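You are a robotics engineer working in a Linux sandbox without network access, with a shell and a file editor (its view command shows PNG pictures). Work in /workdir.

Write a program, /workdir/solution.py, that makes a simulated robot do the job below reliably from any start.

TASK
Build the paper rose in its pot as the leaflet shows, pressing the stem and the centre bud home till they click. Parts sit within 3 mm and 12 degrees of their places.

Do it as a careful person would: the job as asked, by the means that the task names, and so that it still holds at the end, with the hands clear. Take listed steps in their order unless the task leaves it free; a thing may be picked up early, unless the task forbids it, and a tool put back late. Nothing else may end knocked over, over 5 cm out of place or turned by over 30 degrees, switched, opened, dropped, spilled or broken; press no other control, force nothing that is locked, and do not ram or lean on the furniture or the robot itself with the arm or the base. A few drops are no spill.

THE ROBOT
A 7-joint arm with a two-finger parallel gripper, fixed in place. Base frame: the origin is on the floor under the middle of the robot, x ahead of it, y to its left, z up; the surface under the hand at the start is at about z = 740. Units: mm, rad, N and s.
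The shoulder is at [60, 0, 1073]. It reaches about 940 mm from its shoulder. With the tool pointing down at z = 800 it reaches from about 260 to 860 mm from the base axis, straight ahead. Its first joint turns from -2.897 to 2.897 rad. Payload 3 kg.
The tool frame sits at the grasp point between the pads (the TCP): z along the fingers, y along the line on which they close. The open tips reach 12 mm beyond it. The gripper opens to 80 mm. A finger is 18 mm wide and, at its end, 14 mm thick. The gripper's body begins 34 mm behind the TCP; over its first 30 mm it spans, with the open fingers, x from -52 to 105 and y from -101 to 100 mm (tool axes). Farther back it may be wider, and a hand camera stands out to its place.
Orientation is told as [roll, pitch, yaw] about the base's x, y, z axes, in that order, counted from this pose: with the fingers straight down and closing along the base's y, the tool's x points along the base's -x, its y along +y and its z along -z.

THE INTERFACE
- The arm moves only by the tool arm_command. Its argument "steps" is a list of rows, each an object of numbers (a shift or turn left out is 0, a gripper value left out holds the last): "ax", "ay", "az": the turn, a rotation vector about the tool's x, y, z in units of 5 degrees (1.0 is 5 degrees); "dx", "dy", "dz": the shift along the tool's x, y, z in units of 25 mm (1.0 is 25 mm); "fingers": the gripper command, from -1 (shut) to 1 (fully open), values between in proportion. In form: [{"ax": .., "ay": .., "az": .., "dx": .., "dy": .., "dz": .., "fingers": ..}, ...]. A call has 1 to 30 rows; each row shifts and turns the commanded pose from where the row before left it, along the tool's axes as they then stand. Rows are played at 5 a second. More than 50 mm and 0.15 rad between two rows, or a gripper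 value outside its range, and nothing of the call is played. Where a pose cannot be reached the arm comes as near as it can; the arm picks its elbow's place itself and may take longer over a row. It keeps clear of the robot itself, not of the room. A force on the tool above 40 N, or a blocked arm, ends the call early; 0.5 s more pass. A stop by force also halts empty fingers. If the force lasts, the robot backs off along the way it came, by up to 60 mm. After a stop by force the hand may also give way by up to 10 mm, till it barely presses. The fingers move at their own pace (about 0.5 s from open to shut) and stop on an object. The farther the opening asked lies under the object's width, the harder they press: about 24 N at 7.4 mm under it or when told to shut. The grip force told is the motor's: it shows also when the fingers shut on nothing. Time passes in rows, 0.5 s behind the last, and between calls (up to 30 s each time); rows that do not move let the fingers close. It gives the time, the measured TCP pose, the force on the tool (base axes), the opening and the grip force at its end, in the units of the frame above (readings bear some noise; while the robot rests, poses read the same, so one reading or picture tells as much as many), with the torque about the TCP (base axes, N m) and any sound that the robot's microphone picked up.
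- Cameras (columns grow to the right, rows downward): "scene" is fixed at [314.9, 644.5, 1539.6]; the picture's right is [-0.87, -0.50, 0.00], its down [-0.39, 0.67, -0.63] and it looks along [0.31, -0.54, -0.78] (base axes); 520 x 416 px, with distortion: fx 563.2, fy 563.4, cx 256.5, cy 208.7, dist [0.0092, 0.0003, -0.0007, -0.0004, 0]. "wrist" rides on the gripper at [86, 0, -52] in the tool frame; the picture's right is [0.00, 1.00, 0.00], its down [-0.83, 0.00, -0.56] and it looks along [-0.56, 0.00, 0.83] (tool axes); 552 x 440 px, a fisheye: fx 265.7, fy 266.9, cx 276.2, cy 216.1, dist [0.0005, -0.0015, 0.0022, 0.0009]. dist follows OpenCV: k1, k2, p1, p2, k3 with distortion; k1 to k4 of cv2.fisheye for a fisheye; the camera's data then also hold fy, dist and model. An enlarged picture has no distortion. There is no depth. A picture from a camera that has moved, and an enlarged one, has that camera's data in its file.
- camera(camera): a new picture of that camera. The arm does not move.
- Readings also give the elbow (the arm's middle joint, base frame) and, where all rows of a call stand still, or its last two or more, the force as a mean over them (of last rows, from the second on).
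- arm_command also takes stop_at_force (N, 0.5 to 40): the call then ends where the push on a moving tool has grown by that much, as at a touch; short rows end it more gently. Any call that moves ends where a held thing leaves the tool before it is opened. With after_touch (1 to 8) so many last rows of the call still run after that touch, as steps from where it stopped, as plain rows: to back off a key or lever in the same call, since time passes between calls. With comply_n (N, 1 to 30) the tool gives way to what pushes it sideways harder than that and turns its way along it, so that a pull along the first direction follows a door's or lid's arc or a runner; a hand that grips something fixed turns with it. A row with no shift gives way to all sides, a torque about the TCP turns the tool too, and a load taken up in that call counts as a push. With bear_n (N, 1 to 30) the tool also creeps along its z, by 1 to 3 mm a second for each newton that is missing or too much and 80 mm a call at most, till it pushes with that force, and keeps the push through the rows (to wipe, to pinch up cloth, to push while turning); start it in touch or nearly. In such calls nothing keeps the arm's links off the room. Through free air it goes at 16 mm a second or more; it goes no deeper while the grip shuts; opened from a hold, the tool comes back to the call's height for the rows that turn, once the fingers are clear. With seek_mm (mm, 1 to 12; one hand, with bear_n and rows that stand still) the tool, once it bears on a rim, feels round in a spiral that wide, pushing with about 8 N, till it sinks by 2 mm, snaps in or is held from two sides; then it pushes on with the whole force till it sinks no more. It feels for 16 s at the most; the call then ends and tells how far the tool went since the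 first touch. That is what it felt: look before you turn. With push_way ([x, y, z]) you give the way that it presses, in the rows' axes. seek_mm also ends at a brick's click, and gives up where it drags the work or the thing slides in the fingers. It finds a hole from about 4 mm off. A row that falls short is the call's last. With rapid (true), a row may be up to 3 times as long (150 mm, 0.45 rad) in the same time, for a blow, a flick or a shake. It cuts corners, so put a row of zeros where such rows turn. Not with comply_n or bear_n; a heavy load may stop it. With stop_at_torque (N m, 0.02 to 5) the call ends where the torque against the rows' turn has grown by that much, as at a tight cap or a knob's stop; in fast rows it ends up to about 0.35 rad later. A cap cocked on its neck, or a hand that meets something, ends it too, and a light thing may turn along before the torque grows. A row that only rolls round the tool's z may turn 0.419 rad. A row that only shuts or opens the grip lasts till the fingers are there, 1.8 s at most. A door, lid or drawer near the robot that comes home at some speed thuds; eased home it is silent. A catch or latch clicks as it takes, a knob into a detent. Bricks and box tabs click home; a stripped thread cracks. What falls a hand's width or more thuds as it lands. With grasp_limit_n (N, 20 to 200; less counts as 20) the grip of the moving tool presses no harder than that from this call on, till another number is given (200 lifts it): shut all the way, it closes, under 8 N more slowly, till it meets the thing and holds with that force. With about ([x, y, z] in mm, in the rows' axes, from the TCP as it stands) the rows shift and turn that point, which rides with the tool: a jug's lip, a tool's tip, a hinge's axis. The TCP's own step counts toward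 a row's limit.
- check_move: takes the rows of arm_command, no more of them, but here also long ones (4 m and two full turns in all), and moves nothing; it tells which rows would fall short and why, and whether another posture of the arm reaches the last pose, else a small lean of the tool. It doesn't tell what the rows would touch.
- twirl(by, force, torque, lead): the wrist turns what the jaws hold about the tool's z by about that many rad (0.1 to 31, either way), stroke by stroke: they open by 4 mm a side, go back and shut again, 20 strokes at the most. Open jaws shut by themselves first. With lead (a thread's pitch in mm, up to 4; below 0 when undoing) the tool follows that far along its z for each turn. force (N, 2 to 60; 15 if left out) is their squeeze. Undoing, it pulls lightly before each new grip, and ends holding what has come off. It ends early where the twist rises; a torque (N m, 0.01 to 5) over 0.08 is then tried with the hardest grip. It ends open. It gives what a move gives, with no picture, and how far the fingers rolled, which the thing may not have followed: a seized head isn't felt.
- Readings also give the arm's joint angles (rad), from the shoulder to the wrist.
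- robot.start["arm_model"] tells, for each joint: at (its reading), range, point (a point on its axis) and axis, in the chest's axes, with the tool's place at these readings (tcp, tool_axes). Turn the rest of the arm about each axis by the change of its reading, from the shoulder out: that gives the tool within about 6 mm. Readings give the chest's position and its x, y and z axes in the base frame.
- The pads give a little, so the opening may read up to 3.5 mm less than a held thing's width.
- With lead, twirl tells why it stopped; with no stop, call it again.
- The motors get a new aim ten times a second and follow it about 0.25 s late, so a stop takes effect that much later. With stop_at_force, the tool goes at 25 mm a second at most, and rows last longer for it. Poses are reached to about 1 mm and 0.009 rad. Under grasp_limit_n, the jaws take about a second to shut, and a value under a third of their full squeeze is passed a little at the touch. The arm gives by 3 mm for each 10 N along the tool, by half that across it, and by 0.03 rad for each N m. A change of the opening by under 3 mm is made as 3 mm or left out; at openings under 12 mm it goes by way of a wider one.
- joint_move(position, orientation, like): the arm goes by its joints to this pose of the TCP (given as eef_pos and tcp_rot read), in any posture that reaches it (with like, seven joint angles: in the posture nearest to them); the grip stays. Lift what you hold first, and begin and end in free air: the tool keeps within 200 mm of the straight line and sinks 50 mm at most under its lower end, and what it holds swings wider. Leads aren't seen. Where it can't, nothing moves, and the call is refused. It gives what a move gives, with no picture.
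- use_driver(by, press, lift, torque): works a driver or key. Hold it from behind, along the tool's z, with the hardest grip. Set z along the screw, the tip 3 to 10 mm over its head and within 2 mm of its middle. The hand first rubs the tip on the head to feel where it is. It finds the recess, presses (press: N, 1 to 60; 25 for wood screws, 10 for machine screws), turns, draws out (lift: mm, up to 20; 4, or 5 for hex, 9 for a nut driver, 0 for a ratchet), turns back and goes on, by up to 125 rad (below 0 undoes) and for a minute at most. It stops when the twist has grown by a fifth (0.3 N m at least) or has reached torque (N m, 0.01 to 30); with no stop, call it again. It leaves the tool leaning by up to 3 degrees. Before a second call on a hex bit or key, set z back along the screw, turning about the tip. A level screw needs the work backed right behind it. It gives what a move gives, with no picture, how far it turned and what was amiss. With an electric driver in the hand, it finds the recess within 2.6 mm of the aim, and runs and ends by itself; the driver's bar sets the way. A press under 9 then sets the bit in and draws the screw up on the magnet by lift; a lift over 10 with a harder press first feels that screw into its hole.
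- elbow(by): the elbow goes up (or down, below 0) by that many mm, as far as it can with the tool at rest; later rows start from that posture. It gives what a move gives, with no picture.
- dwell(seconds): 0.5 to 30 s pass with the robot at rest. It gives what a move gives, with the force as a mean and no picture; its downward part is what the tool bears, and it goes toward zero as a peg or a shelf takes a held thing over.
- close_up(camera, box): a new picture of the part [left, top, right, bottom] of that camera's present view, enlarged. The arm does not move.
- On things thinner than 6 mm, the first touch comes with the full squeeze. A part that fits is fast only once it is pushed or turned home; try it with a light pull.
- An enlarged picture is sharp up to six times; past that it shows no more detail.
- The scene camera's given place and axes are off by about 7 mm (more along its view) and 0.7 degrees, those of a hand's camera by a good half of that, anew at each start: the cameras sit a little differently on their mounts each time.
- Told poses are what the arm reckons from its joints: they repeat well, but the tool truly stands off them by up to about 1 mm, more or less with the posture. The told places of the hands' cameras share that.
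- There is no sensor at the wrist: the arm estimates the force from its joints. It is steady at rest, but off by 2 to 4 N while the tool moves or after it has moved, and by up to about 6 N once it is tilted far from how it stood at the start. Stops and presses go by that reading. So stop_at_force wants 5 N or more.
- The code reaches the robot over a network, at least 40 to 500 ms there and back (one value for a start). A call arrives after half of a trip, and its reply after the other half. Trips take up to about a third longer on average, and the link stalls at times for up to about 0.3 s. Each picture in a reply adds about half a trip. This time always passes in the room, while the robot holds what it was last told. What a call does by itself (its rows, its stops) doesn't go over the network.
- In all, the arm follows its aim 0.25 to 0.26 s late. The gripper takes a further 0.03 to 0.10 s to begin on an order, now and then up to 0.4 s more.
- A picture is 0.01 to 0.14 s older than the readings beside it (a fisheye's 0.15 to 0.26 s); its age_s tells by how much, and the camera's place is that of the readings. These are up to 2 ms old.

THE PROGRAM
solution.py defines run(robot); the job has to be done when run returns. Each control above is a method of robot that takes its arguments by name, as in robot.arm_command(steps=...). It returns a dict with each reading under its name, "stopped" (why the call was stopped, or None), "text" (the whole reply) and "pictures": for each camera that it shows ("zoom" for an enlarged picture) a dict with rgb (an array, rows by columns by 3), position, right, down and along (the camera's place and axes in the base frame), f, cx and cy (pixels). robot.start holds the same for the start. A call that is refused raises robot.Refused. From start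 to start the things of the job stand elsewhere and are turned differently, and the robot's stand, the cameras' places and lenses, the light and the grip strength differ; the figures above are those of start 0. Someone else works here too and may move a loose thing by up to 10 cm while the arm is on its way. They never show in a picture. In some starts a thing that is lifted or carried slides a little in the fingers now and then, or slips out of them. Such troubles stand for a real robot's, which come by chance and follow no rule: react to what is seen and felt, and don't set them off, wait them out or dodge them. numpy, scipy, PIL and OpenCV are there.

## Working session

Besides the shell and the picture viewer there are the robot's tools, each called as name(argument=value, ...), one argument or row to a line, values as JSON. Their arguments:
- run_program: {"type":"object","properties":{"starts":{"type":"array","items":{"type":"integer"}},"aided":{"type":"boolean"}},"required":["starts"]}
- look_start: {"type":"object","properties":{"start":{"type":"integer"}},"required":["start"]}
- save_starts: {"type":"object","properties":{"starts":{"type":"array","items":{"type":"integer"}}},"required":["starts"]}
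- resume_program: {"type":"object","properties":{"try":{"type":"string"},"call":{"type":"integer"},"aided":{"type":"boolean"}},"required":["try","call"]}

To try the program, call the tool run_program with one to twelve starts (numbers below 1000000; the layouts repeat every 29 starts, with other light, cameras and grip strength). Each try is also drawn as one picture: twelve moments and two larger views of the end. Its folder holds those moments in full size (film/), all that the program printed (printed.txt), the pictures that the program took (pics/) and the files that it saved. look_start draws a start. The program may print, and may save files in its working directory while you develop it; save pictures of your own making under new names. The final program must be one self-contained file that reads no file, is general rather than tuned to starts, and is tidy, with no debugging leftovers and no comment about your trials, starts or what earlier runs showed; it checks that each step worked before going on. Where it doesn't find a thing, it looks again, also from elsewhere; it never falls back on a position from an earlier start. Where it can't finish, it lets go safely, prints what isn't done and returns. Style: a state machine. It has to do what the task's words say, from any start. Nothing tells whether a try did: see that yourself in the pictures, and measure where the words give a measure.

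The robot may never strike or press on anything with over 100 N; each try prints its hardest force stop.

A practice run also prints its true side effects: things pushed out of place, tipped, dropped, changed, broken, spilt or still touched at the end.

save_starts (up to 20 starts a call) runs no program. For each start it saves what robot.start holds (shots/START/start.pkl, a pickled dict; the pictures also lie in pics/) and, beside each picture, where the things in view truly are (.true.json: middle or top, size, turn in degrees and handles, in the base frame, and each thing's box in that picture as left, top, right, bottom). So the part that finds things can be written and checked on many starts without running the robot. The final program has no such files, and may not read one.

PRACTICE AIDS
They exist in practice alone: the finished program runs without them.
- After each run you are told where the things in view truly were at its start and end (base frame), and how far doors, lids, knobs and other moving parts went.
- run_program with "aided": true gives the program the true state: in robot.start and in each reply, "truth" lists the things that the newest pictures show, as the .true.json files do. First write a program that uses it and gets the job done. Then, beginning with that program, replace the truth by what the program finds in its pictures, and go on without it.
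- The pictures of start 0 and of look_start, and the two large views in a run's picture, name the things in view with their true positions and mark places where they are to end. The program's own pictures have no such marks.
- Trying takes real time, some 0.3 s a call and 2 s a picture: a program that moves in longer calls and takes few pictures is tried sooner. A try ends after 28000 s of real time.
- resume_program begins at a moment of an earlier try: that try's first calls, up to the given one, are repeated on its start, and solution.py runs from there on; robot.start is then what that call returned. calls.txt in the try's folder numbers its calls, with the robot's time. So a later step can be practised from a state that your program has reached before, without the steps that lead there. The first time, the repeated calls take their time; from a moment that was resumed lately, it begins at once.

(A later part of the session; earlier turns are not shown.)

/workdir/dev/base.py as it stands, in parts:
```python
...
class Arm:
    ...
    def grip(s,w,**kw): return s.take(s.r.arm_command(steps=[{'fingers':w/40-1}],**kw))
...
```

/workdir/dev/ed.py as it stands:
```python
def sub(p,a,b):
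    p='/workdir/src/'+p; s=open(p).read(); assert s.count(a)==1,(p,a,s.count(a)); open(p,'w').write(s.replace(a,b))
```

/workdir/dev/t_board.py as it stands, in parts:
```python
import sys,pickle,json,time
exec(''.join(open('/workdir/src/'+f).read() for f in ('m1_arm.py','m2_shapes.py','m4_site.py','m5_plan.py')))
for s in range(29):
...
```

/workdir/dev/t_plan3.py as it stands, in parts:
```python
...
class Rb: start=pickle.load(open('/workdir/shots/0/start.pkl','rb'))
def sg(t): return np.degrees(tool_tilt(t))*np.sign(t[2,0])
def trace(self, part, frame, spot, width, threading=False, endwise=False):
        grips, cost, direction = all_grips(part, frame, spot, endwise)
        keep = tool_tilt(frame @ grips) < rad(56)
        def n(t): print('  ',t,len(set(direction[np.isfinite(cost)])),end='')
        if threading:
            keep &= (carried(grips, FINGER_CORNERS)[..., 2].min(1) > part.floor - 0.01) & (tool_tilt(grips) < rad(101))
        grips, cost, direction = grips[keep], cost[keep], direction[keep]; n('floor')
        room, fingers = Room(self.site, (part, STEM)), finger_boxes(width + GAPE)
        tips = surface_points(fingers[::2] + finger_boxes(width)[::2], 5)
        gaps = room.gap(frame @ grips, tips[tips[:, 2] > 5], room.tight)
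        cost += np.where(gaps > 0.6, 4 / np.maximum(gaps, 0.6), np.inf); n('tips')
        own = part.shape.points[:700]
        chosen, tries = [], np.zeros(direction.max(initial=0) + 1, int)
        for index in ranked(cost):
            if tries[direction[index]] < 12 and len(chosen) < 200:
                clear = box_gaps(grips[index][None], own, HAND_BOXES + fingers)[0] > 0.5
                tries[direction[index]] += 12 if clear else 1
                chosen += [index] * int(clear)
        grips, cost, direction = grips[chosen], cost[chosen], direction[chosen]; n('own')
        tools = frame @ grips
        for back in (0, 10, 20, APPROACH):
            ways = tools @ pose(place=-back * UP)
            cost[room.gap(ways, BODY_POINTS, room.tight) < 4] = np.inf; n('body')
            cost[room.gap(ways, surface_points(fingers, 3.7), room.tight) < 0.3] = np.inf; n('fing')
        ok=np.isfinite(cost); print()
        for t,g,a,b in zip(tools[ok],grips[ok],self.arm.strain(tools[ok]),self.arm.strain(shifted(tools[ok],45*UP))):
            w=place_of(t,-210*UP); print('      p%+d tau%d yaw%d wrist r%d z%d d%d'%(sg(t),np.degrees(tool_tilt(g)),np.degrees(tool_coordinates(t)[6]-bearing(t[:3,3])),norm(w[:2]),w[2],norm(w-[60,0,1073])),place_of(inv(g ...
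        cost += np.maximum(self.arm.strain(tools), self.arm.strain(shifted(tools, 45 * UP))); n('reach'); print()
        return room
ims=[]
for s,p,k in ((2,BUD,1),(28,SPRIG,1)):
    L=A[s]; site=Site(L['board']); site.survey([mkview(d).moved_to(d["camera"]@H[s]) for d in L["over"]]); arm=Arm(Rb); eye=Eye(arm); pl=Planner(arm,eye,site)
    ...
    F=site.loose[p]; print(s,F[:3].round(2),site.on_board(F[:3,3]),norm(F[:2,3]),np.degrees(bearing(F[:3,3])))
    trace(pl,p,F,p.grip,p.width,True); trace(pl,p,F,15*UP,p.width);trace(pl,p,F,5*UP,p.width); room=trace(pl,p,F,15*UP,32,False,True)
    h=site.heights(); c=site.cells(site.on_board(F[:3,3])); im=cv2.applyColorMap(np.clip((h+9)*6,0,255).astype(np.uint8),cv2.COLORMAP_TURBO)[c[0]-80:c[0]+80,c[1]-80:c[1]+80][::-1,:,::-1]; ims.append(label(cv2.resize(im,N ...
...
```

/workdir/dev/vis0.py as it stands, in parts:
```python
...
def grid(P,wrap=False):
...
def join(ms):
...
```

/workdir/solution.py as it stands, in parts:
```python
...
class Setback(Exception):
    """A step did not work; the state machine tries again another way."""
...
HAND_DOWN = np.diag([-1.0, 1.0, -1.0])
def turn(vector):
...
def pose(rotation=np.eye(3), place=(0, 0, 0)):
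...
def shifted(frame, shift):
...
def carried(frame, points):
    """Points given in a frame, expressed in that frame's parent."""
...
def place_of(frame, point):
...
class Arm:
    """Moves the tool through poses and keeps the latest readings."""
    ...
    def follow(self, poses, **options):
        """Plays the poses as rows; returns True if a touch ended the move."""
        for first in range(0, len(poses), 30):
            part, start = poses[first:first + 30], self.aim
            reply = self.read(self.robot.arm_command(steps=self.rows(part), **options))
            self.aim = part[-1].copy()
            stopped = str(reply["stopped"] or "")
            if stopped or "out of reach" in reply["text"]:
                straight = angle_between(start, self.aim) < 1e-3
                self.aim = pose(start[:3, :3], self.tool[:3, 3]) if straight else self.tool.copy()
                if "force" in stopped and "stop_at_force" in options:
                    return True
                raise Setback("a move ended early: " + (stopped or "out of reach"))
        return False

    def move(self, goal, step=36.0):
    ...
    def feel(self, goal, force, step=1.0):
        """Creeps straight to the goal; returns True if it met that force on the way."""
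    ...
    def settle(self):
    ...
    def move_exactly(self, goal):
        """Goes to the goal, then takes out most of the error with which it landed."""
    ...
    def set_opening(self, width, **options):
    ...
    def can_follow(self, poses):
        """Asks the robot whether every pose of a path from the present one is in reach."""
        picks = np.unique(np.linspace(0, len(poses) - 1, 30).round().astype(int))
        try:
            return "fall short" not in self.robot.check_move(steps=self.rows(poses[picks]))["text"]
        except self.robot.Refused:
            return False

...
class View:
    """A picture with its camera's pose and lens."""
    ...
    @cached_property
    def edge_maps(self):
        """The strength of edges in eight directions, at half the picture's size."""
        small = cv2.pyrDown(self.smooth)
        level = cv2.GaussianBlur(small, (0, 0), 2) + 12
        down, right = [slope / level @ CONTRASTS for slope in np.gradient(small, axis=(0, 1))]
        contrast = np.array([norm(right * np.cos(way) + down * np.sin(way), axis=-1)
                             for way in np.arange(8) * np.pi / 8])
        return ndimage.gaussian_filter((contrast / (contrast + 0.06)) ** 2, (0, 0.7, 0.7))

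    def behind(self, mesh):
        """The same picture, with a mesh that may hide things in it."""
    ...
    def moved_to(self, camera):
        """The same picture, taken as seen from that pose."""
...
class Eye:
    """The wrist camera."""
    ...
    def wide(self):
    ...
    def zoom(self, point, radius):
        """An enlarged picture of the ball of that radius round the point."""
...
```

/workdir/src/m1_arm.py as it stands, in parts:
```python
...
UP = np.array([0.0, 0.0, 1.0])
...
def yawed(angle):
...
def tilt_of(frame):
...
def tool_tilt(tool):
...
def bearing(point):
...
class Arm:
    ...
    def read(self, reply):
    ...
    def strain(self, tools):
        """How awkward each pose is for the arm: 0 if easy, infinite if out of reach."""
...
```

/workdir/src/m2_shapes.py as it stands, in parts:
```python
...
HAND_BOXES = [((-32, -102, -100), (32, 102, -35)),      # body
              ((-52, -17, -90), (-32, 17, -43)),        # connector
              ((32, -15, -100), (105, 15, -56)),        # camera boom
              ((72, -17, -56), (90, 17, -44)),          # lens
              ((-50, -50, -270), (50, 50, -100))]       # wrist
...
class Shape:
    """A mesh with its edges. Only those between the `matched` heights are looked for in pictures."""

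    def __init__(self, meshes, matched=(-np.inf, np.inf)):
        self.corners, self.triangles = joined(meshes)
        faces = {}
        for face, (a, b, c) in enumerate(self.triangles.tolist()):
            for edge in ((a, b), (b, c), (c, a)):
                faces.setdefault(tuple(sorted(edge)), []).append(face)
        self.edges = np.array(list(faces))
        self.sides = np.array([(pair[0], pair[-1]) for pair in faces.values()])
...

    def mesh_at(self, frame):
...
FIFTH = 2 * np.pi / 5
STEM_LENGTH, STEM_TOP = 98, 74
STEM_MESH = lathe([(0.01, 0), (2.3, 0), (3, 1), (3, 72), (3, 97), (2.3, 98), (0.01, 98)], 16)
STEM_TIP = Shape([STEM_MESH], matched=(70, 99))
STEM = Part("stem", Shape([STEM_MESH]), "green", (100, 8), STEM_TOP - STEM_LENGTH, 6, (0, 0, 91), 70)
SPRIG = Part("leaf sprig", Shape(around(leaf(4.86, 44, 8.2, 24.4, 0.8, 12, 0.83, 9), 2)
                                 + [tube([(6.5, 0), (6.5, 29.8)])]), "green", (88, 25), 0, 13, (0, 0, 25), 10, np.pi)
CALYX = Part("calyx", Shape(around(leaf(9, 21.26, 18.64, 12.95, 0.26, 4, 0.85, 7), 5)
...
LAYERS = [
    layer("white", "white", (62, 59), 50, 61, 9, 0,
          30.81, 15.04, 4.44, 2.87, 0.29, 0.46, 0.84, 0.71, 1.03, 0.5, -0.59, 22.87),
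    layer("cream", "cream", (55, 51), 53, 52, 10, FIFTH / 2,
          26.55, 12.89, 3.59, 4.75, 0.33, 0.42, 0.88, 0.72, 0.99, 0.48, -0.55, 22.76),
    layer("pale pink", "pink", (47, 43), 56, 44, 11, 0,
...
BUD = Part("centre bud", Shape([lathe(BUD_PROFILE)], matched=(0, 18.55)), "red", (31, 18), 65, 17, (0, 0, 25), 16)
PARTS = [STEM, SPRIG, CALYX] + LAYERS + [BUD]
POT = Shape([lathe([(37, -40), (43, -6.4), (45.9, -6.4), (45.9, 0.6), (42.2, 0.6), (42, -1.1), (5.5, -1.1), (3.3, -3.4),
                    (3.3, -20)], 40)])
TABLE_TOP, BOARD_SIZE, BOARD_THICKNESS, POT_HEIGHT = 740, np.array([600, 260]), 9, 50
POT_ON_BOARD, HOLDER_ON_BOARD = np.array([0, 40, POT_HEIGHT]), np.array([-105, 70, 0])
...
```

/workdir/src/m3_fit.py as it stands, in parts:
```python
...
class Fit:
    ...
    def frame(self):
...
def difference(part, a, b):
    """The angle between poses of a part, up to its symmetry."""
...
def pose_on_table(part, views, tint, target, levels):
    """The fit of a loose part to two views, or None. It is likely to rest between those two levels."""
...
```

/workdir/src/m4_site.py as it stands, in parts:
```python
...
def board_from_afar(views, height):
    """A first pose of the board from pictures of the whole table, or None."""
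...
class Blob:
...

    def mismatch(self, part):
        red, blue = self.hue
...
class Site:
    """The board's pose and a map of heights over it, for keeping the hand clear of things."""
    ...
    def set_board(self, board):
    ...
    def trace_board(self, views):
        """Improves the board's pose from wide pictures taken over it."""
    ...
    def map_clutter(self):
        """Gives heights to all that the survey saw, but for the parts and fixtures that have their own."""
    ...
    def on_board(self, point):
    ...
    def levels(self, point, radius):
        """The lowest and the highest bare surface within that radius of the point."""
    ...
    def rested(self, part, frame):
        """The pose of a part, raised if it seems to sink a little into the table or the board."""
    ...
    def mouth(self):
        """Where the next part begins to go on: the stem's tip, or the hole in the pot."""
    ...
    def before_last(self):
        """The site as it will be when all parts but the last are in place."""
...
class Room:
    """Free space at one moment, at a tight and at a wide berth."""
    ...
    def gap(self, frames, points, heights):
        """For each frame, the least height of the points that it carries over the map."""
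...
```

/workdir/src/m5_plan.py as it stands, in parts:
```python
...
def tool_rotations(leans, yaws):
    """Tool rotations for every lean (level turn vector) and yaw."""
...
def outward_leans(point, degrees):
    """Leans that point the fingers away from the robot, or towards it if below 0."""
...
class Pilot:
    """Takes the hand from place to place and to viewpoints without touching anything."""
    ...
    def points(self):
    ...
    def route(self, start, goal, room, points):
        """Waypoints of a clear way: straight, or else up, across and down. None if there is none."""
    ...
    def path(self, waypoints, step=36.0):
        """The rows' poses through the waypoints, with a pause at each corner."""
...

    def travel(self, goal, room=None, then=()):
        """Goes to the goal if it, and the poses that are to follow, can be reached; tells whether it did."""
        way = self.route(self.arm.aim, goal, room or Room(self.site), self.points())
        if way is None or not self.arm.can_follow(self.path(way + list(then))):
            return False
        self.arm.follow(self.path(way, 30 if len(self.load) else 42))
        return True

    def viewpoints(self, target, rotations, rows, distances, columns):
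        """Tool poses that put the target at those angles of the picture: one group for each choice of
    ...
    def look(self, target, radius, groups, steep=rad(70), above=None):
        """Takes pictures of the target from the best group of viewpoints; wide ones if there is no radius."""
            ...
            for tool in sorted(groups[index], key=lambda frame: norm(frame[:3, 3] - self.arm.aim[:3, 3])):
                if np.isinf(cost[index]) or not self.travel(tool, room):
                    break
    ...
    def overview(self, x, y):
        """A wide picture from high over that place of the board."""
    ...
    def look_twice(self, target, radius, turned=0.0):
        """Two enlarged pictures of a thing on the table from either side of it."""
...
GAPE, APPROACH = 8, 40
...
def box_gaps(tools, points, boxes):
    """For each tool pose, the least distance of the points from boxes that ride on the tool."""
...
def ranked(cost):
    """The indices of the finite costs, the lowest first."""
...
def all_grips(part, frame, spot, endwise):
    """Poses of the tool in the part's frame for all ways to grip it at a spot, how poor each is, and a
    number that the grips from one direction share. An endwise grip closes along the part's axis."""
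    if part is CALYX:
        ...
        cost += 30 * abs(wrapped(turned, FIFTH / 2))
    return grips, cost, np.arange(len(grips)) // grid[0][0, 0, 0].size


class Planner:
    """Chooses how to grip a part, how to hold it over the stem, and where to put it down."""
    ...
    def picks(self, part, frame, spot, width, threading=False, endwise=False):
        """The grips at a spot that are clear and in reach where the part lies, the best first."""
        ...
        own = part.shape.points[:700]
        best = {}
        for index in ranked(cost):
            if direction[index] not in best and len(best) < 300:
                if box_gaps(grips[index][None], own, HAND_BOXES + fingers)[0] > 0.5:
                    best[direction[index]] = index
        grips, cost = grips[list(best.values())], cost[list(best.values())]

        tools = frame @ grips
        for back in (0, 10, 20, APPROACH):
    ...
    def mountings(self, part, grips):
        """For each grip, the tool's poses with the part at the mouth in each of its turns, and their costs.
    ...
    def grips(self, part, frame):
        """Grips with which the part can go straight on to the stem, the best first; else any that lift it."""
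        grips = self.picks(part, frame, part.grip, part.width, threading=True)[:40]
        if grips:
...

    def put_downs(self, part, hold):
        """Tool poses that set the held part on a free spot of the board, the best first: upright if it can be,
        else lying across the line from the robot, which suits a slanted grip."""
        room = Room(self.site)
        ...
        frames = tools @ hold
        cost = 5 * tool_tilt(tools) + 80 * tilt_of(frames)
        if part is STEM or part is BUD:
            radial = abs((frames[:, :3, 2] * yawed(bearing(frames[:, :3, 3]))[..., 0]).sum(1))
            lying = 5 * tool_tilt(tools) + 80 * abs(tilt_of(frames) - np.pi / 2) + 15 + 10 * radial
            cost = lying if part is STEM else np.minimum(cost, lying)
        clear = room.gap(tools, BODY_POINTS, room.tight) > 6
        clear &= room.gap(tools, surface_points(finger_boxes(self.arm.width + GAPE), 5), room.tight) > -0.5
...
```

```bash
cd /workdir/dev; python - <<'EOF'
from ed import sub
sub('m2_shapes.py','0, 13, (0, 0, 25), 10, np.pi)','0, 13, (0, 0, 27), 10, np.pi)')
sub('m5_plan.py','''    def put_downs(self, part, hold):
        """Tool poses that set the held part on a free spot of the board, the best first: upright if it can be,
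        else lying across the line from the robot, which suits a slanted grip."""''','''    def put_downs(self, part, hold):
        """Tool poses that set the held part on a free spot of the board, the best first: upright if it can be,
        else lying with its top towards the robot, which suits a slanted grip."""''')
sub('m5_plan.py','''        cost = 5 * tool_tilt(tools) + 80 * tilt_of(frames)
        if part is STEM or part is BUD:
            radial = abs((frames[:, :3, 2] * yawed(bearing(frames[:, :3, 3]))[..., 0]).sum(1))
            lying = 5 * tool_tilt(tools) + 80 * abs(tilt_of(frames) - np.pi / 2) + 15 + 10 * radial
            cost = lying if part is STEM else np.minimum(cost, lying)
''','''        outward = (frames[:, :3, 2] * yawed(bearing(frames[:, :3, 3]))[..., 0]).sum(1)
        lying = 80 * abs(tilt_of(frames) - rad(110 if part is SPRIG else 90)) + 25 + 10 * outward
        upright = 80 * tilt_of(frames) + 1000 * (part is STEM)
        cost = 5 * tool_tilt(tools) + np.minimum(upright, lying + 1000 * (part in LAYERS))
''')
s=open('t_plan3.py').read()
a=s.index("        chosen, tries"); b=s.index("        tools = frame @ grips")
s=s[:a]+'''        best = {}
        for index in ranked(cost):
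            if direction[index] not in best and len(best) < 300:
                if box_gaps(grips[index][None], own, HAND_BOXES + fingers)[0] > 0.5:
                    best[direction[index]] = index
        ch=list(best.values()); grips, cost, direction = grips[ch], cost[ch], direction[ch]; n('own')
        print(); print([(int(sg(t)),round(float(g),1),round(float(g2),1),int(min(c,99))) for t,g,g2,c in zip(frame@grips,room.gap(frame@grips,BODY_POINTS,room.tight),room.gap(frame@grips,BODY_POINTS,room.bare),self.arm.strain(frame@grips))])
'''+s[b:]
s=s.replace('< 4]','< 1.5]').replace("((2,BUD,1),(28,SPRIG,1))","((2,BUD,1),)").replace("trace(pl,p,F,p.grip,p.width,True)","trace(pl,p,F,20*UP,p.width)")
open('t_plan3.py','w').write(s)
EOF
OMP_NUM_THREADS=1 python t_plan3.py
```

```text
2 [[  0.98  -0.17   0.12 395.39]
 [ -0.11   0.09   0.99 681.64]
 [ -0.17  -0.98   0.07 756.47]] [-62.03747243  44.56563848   7.47114245] 788.0129490814406 59.88341456317144
   floor 272   tips 44   own 44
[(-26, -8.7, -2.3, 99), (26, 4.9, 11.3, 99), (31, -32.7, -26.3, 99), (-31, -33.7, -27.3, 99), (36, -72.8, -68.1, 99), (-36, -72.8, -68.1, 99), (-41, -103.0, -103.0, 99), (41, -103.0, -103.0, 99), (21, 11.2, 11.2, 99), (-21, 11.2, 11.2, 99), (-46, -133.1, -133.1, 99), (46, -133.1, -133.1, 99), (16, 9.0, 9.0, 99), (-16, 9.0, 9.0, 99), (-51, -161.2, -156.4, 99), (51, -161.2, -156.4, 99), (-11, 5.0, 5.0, 99), (11, 5.0, 5.0, 99), (6, 2.6, 3.3, 99), (-6, 2.6, 3.3, 99), (-1, 0.2, 0.2, 6), (1, 0.2, 0.2, 2), (3, -1.4, -1.4, 7), (-3, -1.4, -1.4, 0), (-8, -4.6, -4.6, 0), (8, -4.6, -4.6, 8), (-13, -12.1, -10.7, 0), (13, -7.1, -7.1, 99), (18, -10.8, -10.8, 99), (-18, -19.0, -19.0, 0), (-23, -27.5, -27.5, 0), (23, -15.5, -15.5, 99), (-28, -34.2, -34.2, 1), (28, -19.7, -19.7, 99), (33, -25.8, -25.8, 14),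 (-33, -42.8, -42.8, 2), (-38, -52.0, -52.0, 3), (38, -32.8, -32.8, 14), (-43, -63.8, -59.7, 4), (43, -38.3, -38.3, 99), (-48, -71.0, -71.0, 4), (48, -43.0, -43.0, 99), (-53, -79.9, -79.9, 4), (53, -49.8, -49.8, 99)]
   body 9   fing 2   body 2   fing 2   body 2   fing 2   body 2   fing 2
      p+6 tau80 yaw22 wrist r828 z973 d807 [0. 0. 7.] inf 8.470407737752607
      p-6 tau80 yaw202 wrist r828 z973 d807 [ 0. -0.  7.] inf 8.492918495822774
   reach 0
   floor 272   tips 44   own 44
[(-41, -103.9, -98.9, 99), (41, -103.9, -98.9, 99), (16, 6.3, 6.3, 99), (-16, 6.3, 6.3, 99), (21, 10.3, 10.3, 99), (-21, 10.3, 10.3, 99), (-11, 4.0, 5.2, 99), (11, 4.0, 5.2, 99), (-46, -133.4, -133.4, 99), (46, -133.4, -133.4, 99), (51, -155.8, -149.6, 99), (-51, -155.8, -149.6, 99), (-6, 2.1, 2.1, 99), (6, 2.1, 2.1, 99), (26, 3.7, 10.1, 99), (-26, -9.9, -3.5, 99), (-36, -68.0, -61.6, 99), (36, -68.0, -61.6, 99), (1, 0.7, 0.7, 1), (-1, 0.7, 0.7, 6), (31, -27.0, -20.6, 99), (-31, -28.0, -21.6, 99), (-3, -1.6, -1.6, 0), (3, -1.6, -1.6, 7), (-8, -4.6, -4.6, 0), (8, -4.6, -4.6, 8), (-13, -11.5, -11.5, 0), (13, -7.9, -7.9, 99), (-18, -18.7, -16.8, 0), (18, -10.5, -10.5, 99), (23, -15.0, -15.0, 99), (-23, -27.0, -24.6, 0), (-28, -34.5, -31.6, 1), (28, -19.9, -19.9, 99), (-33, -42.8, -39.5, 2), (33, -25.8, -25.8, 14), (38, -31.8, -31.8, 15), (-38, -51.1, -47.4, 3), (43, -37.9, -37.9, 99), (-43, -59.3, -55.2, 4), (-48, -72.0, -67.4, 4), (48, -44.0, -44.0, 99), (-53, -80.2, -80.2, 4), (53, -50.1, -50.1, 99)]
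   body 9   fing 6   body 6   fing 6   body 6   fing 6   body 6   fing 6
      p+16 tau70 yaw22 wrist r860 z966 d840 [2. 0. 8.] inf inf
      p-16 tau70 yaw202 wrist r860 z966 d840 [-2.  0.  8.] inf inf
      p-11 tau75 yaw202 wrist r842 z970 d822 [-2.  0.  8.] inf inf
      p+11 tau75 yaw22 wrist r842 z970 d822 [2. 0. 8.] inf inf
      p-6 tau80 yaw202 wrist r825 z972 d804 [-2.  0.  7.] inf 6.678122997962779
      p+6 tau80 yaw22 wrist r825 z972 d804 [ 2. -0.  7.] inf 6.660206725184942
   reach 0
   floor 272   tips 0   own 0
[]
   body 0   fing 0   body 0   fing 0   body 0   fing 0   body 0   fing 0
   reach 0
   floor 46   tips 0   own 0
[]
   body 0   fing 0   body 0   fing 0   body 0   fing 0   body 0   fing 0
   reach 0
```

```bash
cd /workdir/dev; python - <<'EOF'
from ed import sub
sub('m5_plan.py','''    return grips, cost, np.arange(len(grips)) // grid[0][0, 0, 0].size
''','''    return grips, cost, np.arange(len(grips)) // grid[0][0, 0, 0].size * 2 + (ahead > 9)
''')
sub('m5_plan.py','''    number that the grips from one direction share. An endwise grip closes along the part's axis."""''','''    number that alike grips share. An endwise grip closes along the part's axis."""''')
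s=open('/workdir/src/m5_plan.py').read().replace('direction','kind'); open('/workdir/src/m5_plan.py','w').write(s)
sub('m5_plan.py',"grips = self.picks(part, frame, part.grip, part.width, threading=True)[:40]","grips = self.picks(part, frame, part.grip, part.width, threading=True)[:80]")
EOF
OMP_NUM_THREADS=1 OPENBLAS_NUM_THREADS=1 python t_plan.py
```

```text
1 cen n80 p+0 t+0(0,3) w17 c0 d3.5 20.5s
0 red n70 p+19 t+20(0,8) w27 c0 d5.5 | cen n34 p-18 t+70(11,5) w17 c4 d0.0 | PUT n983 t-20 tilt90 20.9s
2 EARLY n4 p+1 c45 | cen NONE 19.1s
4 dee n80 p+25 t+24(-0,7) w35 c1 d6.5 | cen n52 p+28 t+115(14,18) w17 cinf d0.0 | PUT n997 t+24 tilt90 19.2s
5 whi n80 p+8 t-20(-0,3) w61 c0 d22.0 | cen n6 p+1 t-85(2,10) w17 c2 d5.5 11.6s
8 lea n20 p-20 t-20(0,6) w13 c0 d68.5 | red n80 p-9 t+54(-4,7) w27 c3 d5.5 | cen n61 p-18 t+70(11,5) w17 c4 d0.0 | PUT n976 t-20 tilt90 13.1s
10 lea n8 p+25 t-85(0,9) w13 c32 d33.5 | cen n17 p-10 t-90(-0,8) w32 cinf d0.0 | PUT n852 t+0 tilt90 11.2s
11 cre n80 p+13 t-24(0,5) w52 c1 d11.0 | cen n15 p+36 t-49(0,10) w17 c2 d5.5 10.6s
16 cal n42 p-20 t-20(-9,9) w41 c0 d42.0 | cre n80 p+16 t-20(-0,4) w52 c0 d11.0 | cen n4 p+1 t-85(2,10) w17 c2 d5.5 9.5s
12 lea n2 p-29 t-29(0,1) w13 c2 d65.5 | whi n80 p-13 t+19(-0,3) w61 c2 d22.0 | cen n108 p+12 t+99(18,11) w17 c21 d0.0 | PUT n848 t+9 tilt90 11.8s
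18 cre n80 p+20 t-20(-0,4) w52 c0 d11.0 | cen n28 p+35 t+125(13,20) w17 cinf d0.0 | PUT n1028 t+34 tilt90 11.7s
19 cre n61 p-24 t-24(0,5) w52 c0 d13.5 | red n80 p-2 t-59(4,7) w27 c2 d5.5 | cen n52 p-7 t-95(-18,9) w17 cinf d0.0 | PUT n776 t-4 tilt90 11.7s
26 ste n29 p-20 t-20(0,1) w6 c0 d19.0 | cen n35 p+22 t-65(2,9) w17 c2 d5.5 9.8s
28 lea n28 p-16 t-119(-22,20) w13 cinf d0.0 | PUT n1122 t-9 tilt110 | cal n34 p-15 t-15(-10,9) w41 c0 d42.0 | cen n24 p-13 t+75(17,3) w17 c7 d0.0 | PUT n895 t-15 tilt90 12.0s
```

```bash
cd /workdir; cat > src/m6_build.py <<'EOF'


# ---------------------------------------------------------------- the state machine

HOVER = 6
SEARCH = [(0, 0), (1.1, 0), (-1.1, 0), (0, 1.1), (0, -1.1), (2.2, 0), (-2.2, 0), (1.3, 1.3), (-1.3, -1.3),
          (1.3, -1.3), (-1.3, 1.3)]
SETBACKS_FOR_A_PART, SETBACKS_IN_ALL = 8, 24


class Builder:
    """Each state is a method that does one step, checks it and returns the next state."""

    def __init__(self, robot):
        self.robot = robot
        self.arm = Arm(robot)
        self.eye = Eye(self.arm)
        self.site = Site(pose())
        self.pilot = Pilot(self.arm, self.eye, self.site)
        self.planner = Planner(self.arm, self.eye, self.site)
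        self.calibrated = self.bud_seen = False
        self.part = STEM            # the part being dealt with
        self.grip = None            # the grip chosen for it
        self.hold = None            # its pose in the tool frame while it is held
        self.goal = None            # the pose in which it begins to go on
        self.setbacks = []          # the part that was due at each setback
        self.not_found = []         # (part, place) where a close look did not find that part

    def run(self):
        state = self.find_board
        while state:
            try:
                state = state()
            except (Setback, self.robot.Refused) as trouble:
                print(f"{self.part.name}: {trouble}")
                if state == self.give_up:
                    break
                self.setbacks.append(self.due())
                hopeless = (self.setbacks.count(self.due()) > SETBACKS_FOR_A_PART
                            or len(self.setbacks) > SETBACKS_IN_ALL)
                state = self.give_up if hopeless else self.recover
        missing = [part.name for part in PARTS if part not in self.site.placed]
        print("Not done: " + ", ".join(missing) if missing else "The rose is built.")

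    def due(self):
        return next((part for part in PARTS if part not in self.site.placed), None)

    # ------------------------------------------------------------ finding things

    def find_board(self):
        height = TABLE_TOP + BOARD_THICKNESS
        views = [View(self.robot.camera(camera="scene")["pictures"]["scene"])]
        if len(self.setbacks) % 2:
            views = []
            for way in yawed(rad([-40, 10, 60])):
                self.arm.move(pose(way @ HAND_DOWN, way @ [440, 0, height + 380]))
                views.append(self.eye.wide())
        board = board_from_afar(views, height)
        if board is None:
            raise Setback("the board is not in sight")
        self.site.set_board(board)
        self.site.trace_board(self.overviews())
        return self.calibrate

    def overviews(self, y=-60):
        places = [-220, 0, 220]
        if self.site.on_board(self.arm.tool[:3, 3])[0] > 0:
            places.reverse()
        return [self.pilot.overview(x, y) for x in places]

    def calibrate(self):
        """Finds the pot and the camera's true place on the hand from views of the pot from several sides."""
        site, pot, views = self.site, self.site.pot[:3, 3], []
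        for turns, distance, columns in (([90, 70, 110, -110], 190, [-25, 25]), ([-30, -15, 0], 190, [-25, 25]),
                                         ([-15, 0], 340, [0])):
            rotations = tool_rotations(outward_leans(pot, [0, 10, 20]), bearing(pot) + rad(turns))
            views += self.pilot.look(pot, 62, self.pilot.viewpoints(pot, rotations, [-12], [distance], columns))
        fits = {depth: Fit(POT, site.pot, [view.moved_to(view.told @ pose(place=depth * UP)) for view in views],
                           [8, 8, 0.3, 1e-3, 1e-3, 1e-4], 0, 14, [3, 3, 6, 0.006, 0.006, 0.006],
                           (None, None, 8, 6, 4, 3, 2, 2)) for depth in (0, 4, -4, 8, -8)}
        depth = max(fits, key=lambda depth: fits[depth].quality)
        if fits[depth].quality < 0.45:
            raise Setback("the pot is not where it seemed to be")
        self.eye.correction = pose(place=depth * UP) @ fits[depth].correction
        site.set_board(shifted(site.board, (fits[depth].frame[:3, 3] - pot) * [1, 1, 0]))
        site.loose[STEM] = site.board @ pose(place=HOLDER_ON_BOARD)
        self.calibrated = True
        return self.survey

    def survey(self):
        """Tells from wide pictures which part lies where, looking farther afield while one is missing."""
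        site, views = self.site, []
        in_holder = STEM not in site.placed and not any(part is STEM for part, _ in self.not_found)
        wanted = [part for part in PARTS if part not in site.placed and not (part is STEM and in_holder)]
        for y in (-60, -300):
            views += self.overviews(y)
            blobs = site.survey(views)
            cost = np.full((len(wanted), len(blobs) + len(wanted)), 12.0)
            for (i, part), (j, blob) in product(enumerate(wanted), enumerate(blobs)):
                misses = sum(other is part and norm(place - blob.place) < 25 for other, place in self.not_found)
                cost[i, j] = blob.mismatch(part) + 3 * misses
            site.loose = {wanted[i]: blobs[j].frame(wanted[i], site.board)
                          for i, j in zip(*linear_sum_assignment(cost)) if j < len(blobs)}
            if len(site.loose) == len(wanted):
                break
        if in_holder:
            site.loose[STEM] = site.board @ pose(place=HOLDER_ON_BOARD)
        site.map_clutter()
        return self.choose

    def choose(self):
        """Takes the parts in the leaflet's order, but sees early whether the rose would shut the bud in."""
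        self.part = self.due()
        if self.part is None:
            return self.finish
        if self.part is SPRIG and BUD in self.site.loose and not self.bud_seen:
            self.part, self.bud_seen = BUD, True
        return self.locate

    def locate(self):
        """Measures the part's pose in two enlarged pictures."""
        part, site = self.part, self.site
        guess = site.loose.get(part, site.home(part))
        target = place_of(guess, part.shape.middle)
        turned = rad(25) * (self.setbacks.count(self.due()) % 3 - 1 if self.setbacks else 0)
        if part is STEM and tilt_of(guess) < 0.2:
            views = self.pilot.look_twice(place_of(guess, 85 * UP), 28, turned)
            fit = Fit(STEM_TIP, guess, views, [3, 3, 1, 0.02, 0.02, 1e-4], STEM_LENGTH, 8)
        else:
            views = self.pilot.look_twice(target, part.shape.radius + 12, turned)
            fit = pose_on_table(part, views, site.tint, target, site.levels(target, part.shape.radius))
        if fit is None or fit.quality < 0.5:
            self.not_found.append((part, target))
            raise Setback("it is not where it was expected")
        site.loose[part] = site.rested(part, fit.frame)
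        if part is not self.due() and Planner(self.arm, self.eye, site.before_last()).grips(part, site.loose[part]):
            return self.choose
        return self.reach

    # ------------------------------------------------------------ picking up

    def reach(self):
        """Brings the open hand to the part and makes sure that the part is still there."""
        part, frame = self.part, self.site.loose[self.part]
        for self.grip in self.planner.grips(part, frame)[:12]:
            tool = frame @ self.grip.tool
            self.arm.set_opening(self.grip.width + GAPE)
            if self.pilot.travel(tool @ pose(place=-APPROACH * UP), then=[tool, shifted(tool, 45 * UP)]):
                break
        else:
            raise Setback("no grip is in reach")
        view = self.eye.zoom(place_of(frame, part.shape.middle), part.shape.radius + 8)
        fit = Fit(part.shape, frame, [view], [2, 2, 0.7, 0.03, 0.03, 0.1], part.grip[2], 3)
        if fit.quality < 0.4:
            raise Setback("it has moved")
        self.site.loose[part] = fit.frame
        return self.grasp

    def grasp(self):
        part, arm, site = self.part, self.arm, self.site
        frame = site.loose[part]
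        tool = pose(arm.aim[:3, :3], (frame @ self.grip.tool)[:3, 3])
        arm.move_exactly(tool @ pose(place=-22 * UP))
        if arm.feel(arm.aim @ pose(place=22 * UP), 8, 3):
            raise Setback("the hand met something on its way to the grip")
        arm.set_opening(0, grasp_limit_n=20)
        if not max(self.grip.width - 8, 3) < arm.width < self.grip.width + 3:
            arm.set_opening(self.grip.width + GAPE)
            raise Setback("the fingers did not close on it as they should")
        self.set_hold(inv(arm.tool) @ site.loose.pop(part))
        on_stem = norm((frame[:3, 3] - site.mouth())[:2]) < 5
        arm.move(shifted(arm.aim, (site.mouth()[2] - frame[2, 3] + 15 if on_stem else 45) * UP), 15)
        return self.inspect

    def set_hold(self, hold):
        self.hold = hold
        self.pilot.load = np.zeros((0, 3)) if hold is None else carried(hold, self.part.shape.points[::5])

    def measure_hold(self, landmarks=None):
        """Fits the held part in an enlarged picture; returns how far its base has moved in the hand."""
        part, before = self.part, self.hold
        view = self.eye.zoom(place_of(self.arm.tool @ before, part.shape.middle), part.shape.radius + 8)
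        view = (view.behind(landmarks) if landmarks else view).moved_to(self.eye.mount)
        pivot = np.clip(place_of(inv(before), 7 * UP)[2], 0, part.grip[2])

        def fitted(pitch):
            guess = pose(place=7 * UP) @ pose(turn([0, pitch, 0])) @ pose(place=-7 * UP) @ before
            return Fit(part.shape, guess, [view], [2, 1.5, 2, 0.06, 0.12, 0.1], pivot)

        fit = fitted(0)
        if fit.quality < 0.6:
            fit = max([fit] + [fitted(pitch) for pitch in rad([-45, -30, -18, -8, 8, 18, 30, 45])],
                      key=lambda fit: fit.quality)
        if fit.quality < 0.35:
            raise Setback("it cannot be made out in the hand")
        self.set_hold(fit.frame)
        return norm((fit.frame - before)[:3, 3])

    def inspect(self):
        """Measures how the part sits in the hand, and sees whether it can go on like that."""
        self.measure_hold()
        if self.part is not self.due():
            return self.put_down
        return self.aim

    def put_down(self):
        """Sets the part on a free spot, from which it can be taken in a better way."""
        for tool in self.planner.put_downs(self.part, self.hold)[:10]:
            if self.pilot.travel(shifted(tool, 35 * UP), then=[tool]):
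                break
        else:
            raise Setback("there is no spot to put it down")
        self.arm.move(shifted(tool, 8 * UP))
        self.arm.feel(shifted(tool, -0.5 * UP), 6)
        self.site.loose[self.part] = self.let_go()
        return self.choose

    def let_go(self):
        """Opens the fingers a little and rises clear; returns the pose in which the part was left."""
        frame = self.arm.tool @ self.hold
        self.arm.set_opening(self.arm.width + GAPE)
        self.set_hold(None)
        self.rise()
        return frame

    def rise(self):
        """Goes straight up till the hand and its load are clear of what is under them."""
        tools = shifted(self.arm.aim, np.outer(np.arange(30, 131, 10), UP))
        room = Room(self.site)
        clear = room.gap(tools, self.pilot.points(), room.wide) > 15
        self.arm.move(tools[np.argmax(np.r_[clear[:-1], True])], 15)

    # ------------------------------------------------------------ putting on

    def views_of_rose(self, target, radius, rotations):
        groups = self.pilot.viewpoints(target, rotations, [2, -8, -16, -24, -32], [135, 160, 195, 235], [-20, 20])
        return self.pilot.look(target, radius, groups)

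    def aim(self):
        """Measures where the stem's tip, or the hole in the pot, is with the hand turned as it will be there."""
        part, site = self.part, self.site
        tools, cost = self.planner.mountings(part, inv(self.hold)[None])
        for tool in tools[0, ranked(cost[0])[:5]]:
            if self.planner.depth(part, tool) >= 3 and self.pilot.can_travel(shifted(tool, 30 * UP), [tool]):
                break
        else:
            return self.put_down
        side_on = tool_tilt(tool) > rad(30)
        radius = 62 if part is STEM else 45 if side_on else 22
        views = self.views_of_rose(site.mouth(), radius, tool[None, :3, :3])
        views = [view.behind(part.shape.mesh_at(view.camera @ inv(self.eye.mount) @ self.hold)) for view in views]
        if part is STEM:
            guess = site.pot
            fit = Fit(POT, guess, views, [3, 3, 0.5, 1e-3, 1e-3, 1e-4], 0)
        else:
            guess = site.placed[STEM]
            fit = Fit(STEM_TIP, guess, [view.behind(site.rose((STEM,))) for view in views],
                      [2, 2, 0.5, 1e-3, 1e-3, 1e-4], STEM_LENGTH, 3)
            if fit.quality < 0.45:
                guess = site.pot
                rose = site.rose()
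                fit = Fit(Shape([(carried(inv(guess), rose[0]), rose[1])]), guess, views,
                          [2, 2, 0.7, 1e-3, 1e-3, 1e-4], STEM_TOP, 3)
        if fit.quality < 0.35:
            raise Setback("the place where it goes on cannot be made out")
        self.goal = shifted(tool @ self.hold, (fit.frame - guess)[:3, 3])
        return self.thread

    def thread(self):
        """Lowers the part on to the stem, or the stem into the pot, trying a little aside where it misses."""
        part, arm = self.part, self.arm
        rose = self.site.rose()
        if not self.pilot.travel(shifted(self.goal @ inv(self.hold), 30 * UP)):
            raise Setback("there is no way to the pot")
        sight = (self.goal @ inv(self.hold) @ self.eye.mount)[:3, 3] - self.goal[:3, 3]
        for offset in SEARCH:
            goal = shifted(self.goal, yawed(bearing(sight)) @ (*offset, 0))
            for _ in range(4):
                arm.move_exactly(shifted(goal @ inv(self.hold), HOVER * UP))
                if self.measure_hold() < 0.3:
                    break
            depth = self.planner.depth(part, goal @ inv(self.hold))
            if depth < 3:
                raise Setback("it has turned in the hand")
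            arm.clicked = False
            arm.feel(shifted(arm.aim, -(HOVER + min(depth, 8)) * UP), 6)
            sunk = goal[2, 3] - (arm.tool @ self.hold)[2, 3]
            if sunk > min(depth, 8) - 1.2 and self.measure_hold(rose) < 1.5:
                arm.feel(shifted(arm.aim, -(depth - sunk) * UP), 6, 3)
                return self.push_stem if part is STEM else self.release
            arm.move(shifted(arm.aim, (sunk + HOVER) * UP))
        raise Setback("it does not go on")

    def push_stem(self):
        if not self.arm.clicked:
            self.arm.feel(shifted(self.arm.aim, -10 * UP), 20)
        return self.release

    def release(self):
        part, site = self.part, self.site
        frame = self.arm.tool @ self.hold
        site.loose[part] = frame
        self.let_go()
        return self.press if part is BUD or (part is STEM and not self.arm.clicked) else self.verify

    def press(self):
        """Pushes the stem or the bud home with the shut fingertips."""
        part, arm = self.part, self.arm
        home = place_of(self.site.home(part), (STEM_LENGTH if part is STEM else BUD_LENGTH) * UP) + 12 * UP
        arm.set_opening(0)
        for rotation in tool_rotations(outward_leans(home, [0, 8]), bearing(home) + rad([0, 90])):
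            if self.pilot.travel(pose(rotation, home + 30 * UP), then=[pose(rotation, home)]):
                break
        else:
            raise Setback("it cannot be reached to press it")
        arm.move(pose(rotation, home + 14 * UP))
        for force in (12, 22, 30):
            arm.feel(pose(rotation, home - 10 * UP), force)
            if arm.clicked:
                break
            arm.move(shifted(arm.aim, 5 * UP))
        arm.move(pose(rotation, home + 30 * UP))
        arm.set_opening(40)
        return self.verify

    def verify(self):
        """Looks whether the part is in its seat; if not, it counts as loose and is taken again."""
        part, site = self.part, self.site
        home = site.home(part)
        target = place_of(home, (STEM_LENGTH - 10) * UP if part is STEM else part.shape.middle)
        rotations = tool_rotations(outward_leans(target, [0, 10]), bearing(target) + rad([0, 45, 90]))
        views = self.views_of_rose(target, 28 if part is STEM else part.shape.radius + 10, rotations)
        if part is STEM:
            fit = Fit(STEM_TIP, home, views, [2, 2, 4, 0.02, 0.02, 1e-4], STEM_LENGTH, 8)
        else:
            views = [view.behind(site.rose()) for view in views]
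            left = pose(site.loose[part][:3, :3], home[:3, 3])
            fit = Fit(part.shape, left, views, [1.5, 1.5, 3, 0.05, 0.05, 0.15], 0)
        seated = (abs(fit.frame[2, 3] - home[2, 3]) < 2.2 and norm((fit.frame - home)[:2, 3]) < 2.5
                  and difference(part, home, fit.frame) < rad(10))
        if part is STEM or part is BUD:
            seated &= self.arm.clicked
        if fit.quality < 0.4 and not (part is BUD and self.arm.clicked):
            del site.loose[part]
            raise Setback("it is not to be seen in its place")
        if seated or (part is BUD and self.arm.clicked):
            del site.loose[part]
            site.placed[part] = fit.frame
            return self.choose
        site.loose[part] = fit.frame
        return self.reach

    # ------------------------------------------------------------ setbacks and endings

    def recover(self):
        """Gets clear, sees whether the part is still in the hand, and goes on from there."""
        self.arm.settle()
        self.arm.aim = self.arm.tool.copy()
        if not self.calibrated:
            return self.find_board
        if self.hold is not None and self.arm.width < max(self.grip.width - 8, 3):
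            self.set_hold(None)
        self.rise()
        if self.hold is None:
            return self.survey
        return self.put_down if self.setbacks.count(self.due()) % 3 == 0 else self.inspect

    def finish(self):
        self.arm.move(shifted(self.arm.aim, 40 * UP))

    def give_up(self):
        if self.hold is not None:
            self.put_down()
        return None


def run(robot):
    Builder(robot).run()
EOF
cd dev; python - <<'EOF'
from ed import sub
sub('m5_plan.py','''    def travel(self, goal, room=None, then=()):
        """Goes to the goal if it, and the poses that are to follow, can be reached; tells whether it did."""
        way = self.route(self.arm.aim, goal, room or Room(self.site), self.points())
        if way is None or not self.arm.can_follow(self.path(way + list(then))):
            return False
        self.arm.follow(self.path(way, 30 if len(self.load) else 42))
        return True
''','''    def can_travel(self, goal, then=(), room=None):
        """The way to the goal if it, and the poses that are to follow, can be reached; else None."""
        way = self.route(self.arm.aim, goal, room or Room(self.site), self.points())
        return way if way and self.arm.can_follow(self.path(way + list(then))) else None

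    def travel(self, goal, then=(), room=None):
        """Goes to the goal if it can; tells whether it did."""
        way = self.can_travel(goal, then, room)
        if way:
            self.arm.follow(self.path(way, 30 if len(self.load) else 42))
        return bool(way)
''')
sub('m5_plan.py','not self.travel(tool, room)','not self.travel(tool, room=room)')
sub('m2_shapes.py','STEM_LENGTH, STEM_TOP = 98, 74','STEM_LENGTH, STEM_TOP, BUD_LENGTH = 98, 74, 32')
sub('m4_site.py','''    def mismatch(self, part):''','''    def frame(self, part, board):
        """A rough pose of the part if this is it: upright, but for a stem, which cannot stand."""
        rotation = board[:3, :3] @ yawed(self.heading) @ turn([0, rad(90) * (part is STEM), 0])
        return pose(rotation, self.place - rotation @ part.shape.middle)

    def mismatch(self, part):''')
EOF
cat > /workdir/dev/spy.py <<'EOF'


# ---- development wrapper
import pickle, time, traceback
_Fit = Fit
LOG = []; FITS = []; TRUTH = {}; NOW = [0, 0]; STATE = ['']
class Fit(_Fit):
    def __init__(s, *a, **k):
        _Fit.__init__(s, *a, **k); s.args = (a[3:], k); FITS.append(s)
def _name(shape): return next((n for n, v in [(p.name, p.shape) for p in PARTS] + [('tip', STEM_TIP), ('pot', POT)] if v is shape), 'rose')
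def _view(v): return {k: x for k, x in v.__dict__.items() if k not in ('smooth', 'edge_maps')}
def run(robot):
    out = open('trace.txt', 'w')
    class Spy:
        def __getattr__(s, n):
            a = getattr(robot, n)
            if n in ('start', 'Refused'): return a
            def f(**k):
                r = a(**k); NOW[1] += 1
                if 't' in r: NOW[0] = r['t']
                for t in r.get('truth', []) or []: TRUTH[t['name']] = t
                if n == 'arm_command' and (r.get('stopped') or 'heard' in r['text'] or 'reach' in r['text']):
                    out.write('      call %d %s z%.1f %s\n' % (NOW[1], {a: b for a, b in k.items() if a != 'steps'}, r['eef_pos'][2], [l for l in r['text'].split('\n') if 'stop' in l or 'heard' in l or 'reach' in l]))
                if n == 'check_move' and 'fall short' in r['text']: out.write('      check: %s\n' % r['text'][:200].replace('\n', ' '))
                return r
            return f
    b = Builder(Spy())
    def wrap(name):
        m = getattr(b, name)
        def f():
            del FITS[:]; t0 = time.process_time(); c0 = NOW[1]; res = 'EXC'
            try:
                r = m(); res = ''; return r
            except Exception as e:
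                res = 'SETBACK %s' % e; raise
            finally:
                fits = FITS[:] if name not in ('locate', 'calibrate') else sorted(FITS, key=lambda f: -f.quality)[:1]
                out.write('%d t%.0f %s %s cpu%.1f w%.1f tilt%+.0f %s %s\n' % (c0, NOW[0], name, b.part.name[:5], time.process_time() - t0, b.arm.width, np.degrees(tool_tilt(b.arm.tool)) * np.sign(b.arm.tool[2, 0]),
                    ' '.join('[%s q%.2f %s %s]' % (_name(f.shape)[:3], f.quality, ','.join('%.1f' % x for x in f.change[:3]), ','.join('%.0f' % x for x in np.degrees(f.change[3:6]))) for f in fits[:9]), res)); out.flush()
                LOG.append(dict(state=name, part=b.part.name, call=c0, res=res, truth=dict(TRUTH), tool=b.arm.tool.copy(), hold=b.hold, goal=b.goal, mount=b.eye.mount, width=b.arm.width,
                    site=dict(board=b.site.board, leaflet=b.site.leaflet, tint=b.site.tint, loose={p.name: f for p, f in b.site.loose.items()}, placed={p.name: f for p, f in b.site.placed.items()}, clutter=b.site.clutter),
                    fits=[dict(shape=_name(f.shape), guess=f.guess, frame=f.frame, q=f.quality, args=f.args, views=[_view(v) for v in f.views]) for f in fits]))
        f.__name__ = name; setattr(b, name, f)
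    for name in 'find_board calibrate survey locate reach grasp inspect put_down aim thread push_stem release press verify recover finish give_up'.split(): wrap(name)
    try: b.run()
    except Exception: print(traceback.format_exc()[-900:])
    pickle.dump(LOG, open('log.pkl', 'wb'))
EOF
cat > /workdir/mk.sh <<'EOF'
#!/bin/bash
cd /workdir; cat src/m[1-6]*.py > solution.py; [ "$1" = final ] || cat dev/spy.py >> solution.py; python -m py_compile solution.py && wc -l solution.py
EOF
chmod +x /workdir/mk.sh; /workdir/mk.sh; df -h /workdir | tail -1
```

```text
1757 solution.py
/dev/vda        252G  2.4G   79G   3% /
```

run_program(
  starts=[1,0],
  aided=true,
)

```text
start 1: the program ran to its end; ended at 639 s after 629 calls; force stops 0; side effects: none; picture: runs/021_start1/film.png
truly, at the start (base frame, mm): leaf sprig middle [422.0, 695.0, 764.0], turned -98.0 degrees; green calyx middle [301.0, 607.0, 759.0], turned -150.0 degrees; white petal layer middle [716.0, 387.0, 760.0], turned -120.0 degrees; cream petal layer middle [349.0, 438.0, 751.0], turned -119.0 degrees; pale pink petal layer middle [629.0, 365.0, 760.0], turned -153.0 degrees; deep pink petal layer middle [611.0, 229.0, 760.0], turned 173.0 degrees; red petal layer middle [451.0, 241.0, 751.0], turned -75.0 degrees; rose stem middle [525.0, 588.0, 798.0], turned -45.0 degrees; centre bud middle [521.0, 394.0, 764.0], turned -45.0 degrees
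truly, at the end (base frame, mm): leaf sprig middle [578.0, 492.0, 814.0], turned 134.0 degrees; green calyx middle [577.0, 491.0, 839.0], turned -116.0 degrees; white petal layer middle [577.0, 493.0, 860.0], turned -119.0 degrees; cream petal layer middle [578.0, 493.0, 863.0], turned 27.0 degrees; pale pink petal layer middle [577.0, 492.0, 866.0], turned 168.0 degrees; deep pink petal layer middle [578.0, 493.0, 869.0], turned 171.0 degrees; red petal layer middle [577.0, 493.0, 872.0], turned -118.0 degrees; centre bud middle [577.0, 493.0, 880.0], turned -38.0 degrees; plaster-filled flower pot middle [577.0, 493.0, 774.0], turned -45.0 degrees; rose leaflet middle [744.0, 655.0, 873.0], turned -49.0 degrees; rose project board middle [549.0, 465.0, 754.0], turned -45.0 degrees
Traceback (most recent call last):
  File "solution.py", line 1755, in run
    try: b.run()
         ~~~~~^^
  File "solution.py", line 1365, in run
    state = state()
  File "solution.py", line 1748, in f
    out.write('%d t%.0f %s %s cpu%.1f w%.1f tilt%+.0f %s %s\n' % (c0, NOW[0], name, b.part.name[:5], time.process_time() - t0, b.arm.width, np.degrees(tool_tilt(b.arm.tool)) * np.sign(b.arm.tool[2, 0]),
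                                                                                    ^^^^^^^^^^^
AttributeError: 'NoneType' object has no attribute 'name'

start 0: the program ran to its end; ended at 1257 s after 1186 calls; force stops 5, the hardest at 44 N; side effects: rose board is still touched; picture: runs/021_start0/film.png
truly, at the start (base frame, mm): leaf sprig middle [686.0, 428.0, 764.0], turned -109.0 degrees; green calyx middle [460.0, 68.0, 750.0], turned -34.0 degrees; white petal layer middle [622.0, -5.0, 760.0], turned 178.0 degrees; cream petal layer middle [605.0, 373.0, 760.0], turned 100.0 degrees; pale pink petal layer middle [564.0, 282.0, 760.0], turned -62.0 degrees; deep pink petal layer middle [597.0, -76.0, 760.0], turned -47.0 degrees; red petal layer middle [693.0, 333.0, 760.0], turned 164.0 degrees; rose stem middle [687.0, 295.0, 798.0], turned -90.0 degrees; centre bud middle [569.0, 177.0, 757.0], turned -18.0 degrees; plaster-filled flower pot middle [657.0, 190.0, 774.0], turned -90.0 degrees; rose project board middle [617.0, 190.0, 754.0], turned -90.0 degrees
truly, at the end (base frame, mm): leaf sprig middle [676.0, 215.0, 814.0], turned 91.0 degrees; white petal layer middle [676.0, 215.0, 860.0], turned -89.0 degrees; cream petal layer middle [676.0, 215.0, 863.0], turned -89.0 degrees; pale pink petal layer middle [676.0, 215.0, 866.0], turned -18.0 degrees; deep pink petal layer middle [676.0, 215.0, 869.0], turned -18.0 degrees; red petal layer middle [677.0, 215.0, 872.0], turned 47.0 degrees; centre bud middle [603.0, 1.0, 757.0], turned -85.0 degrees; rose project board middle [636.0, 215.0, 754.0], turned -90.0 degrees; plaster-filled flower pot middle [677.0, 215.0, 774.0], turned -90.0 degrees; rose leaflet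 middle [876.0, 156.0, 873.0], turned -90.0 degrees; floral cloth middle [744.0, -325.0, 766.0], its own corners [[787.0, -370.0, 740.0], [697.0, -464.0, 758.0], [612.0, -245.0, 740.0], [759.0, -143.0, 740.0]], 29% lying open
deep pink petal layer: it does not go on
centre bud: no viewpoint is in reach
centre bud: a move ended early: stopped in row 6: the force on the tool passed its limit at 40 N (the readings are from after the stop); the commanded pose is now the measured one
centre bud: a move ended early: stopped in row 6: the force on the tool passed its limit at 40 N (the readings are from after the stop); the commanded pose is now the measured one
centre bud: a move ended early: stopped in row 6: the force on the tool passed its limit at 40 N (the readings are from after the stop); the commanded pose is now the measured one
centre bud: a move ended early: stopped in row 6: the force on the tool passed its limit at 40 N (the readings are from after the stop); the commanded pose is now the measured one
centre bud: a move ended early: stopped in row 1: the force on the tool passed its limit at 44 N (the readings are from after the stop); the commanded pose is now the measured one
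centre bud: the hand met something on its way to the grip
centre bud: the hand met something on its way to the grip
centre bud: the hand met something on its way to the grip
Not done: centre bud
```

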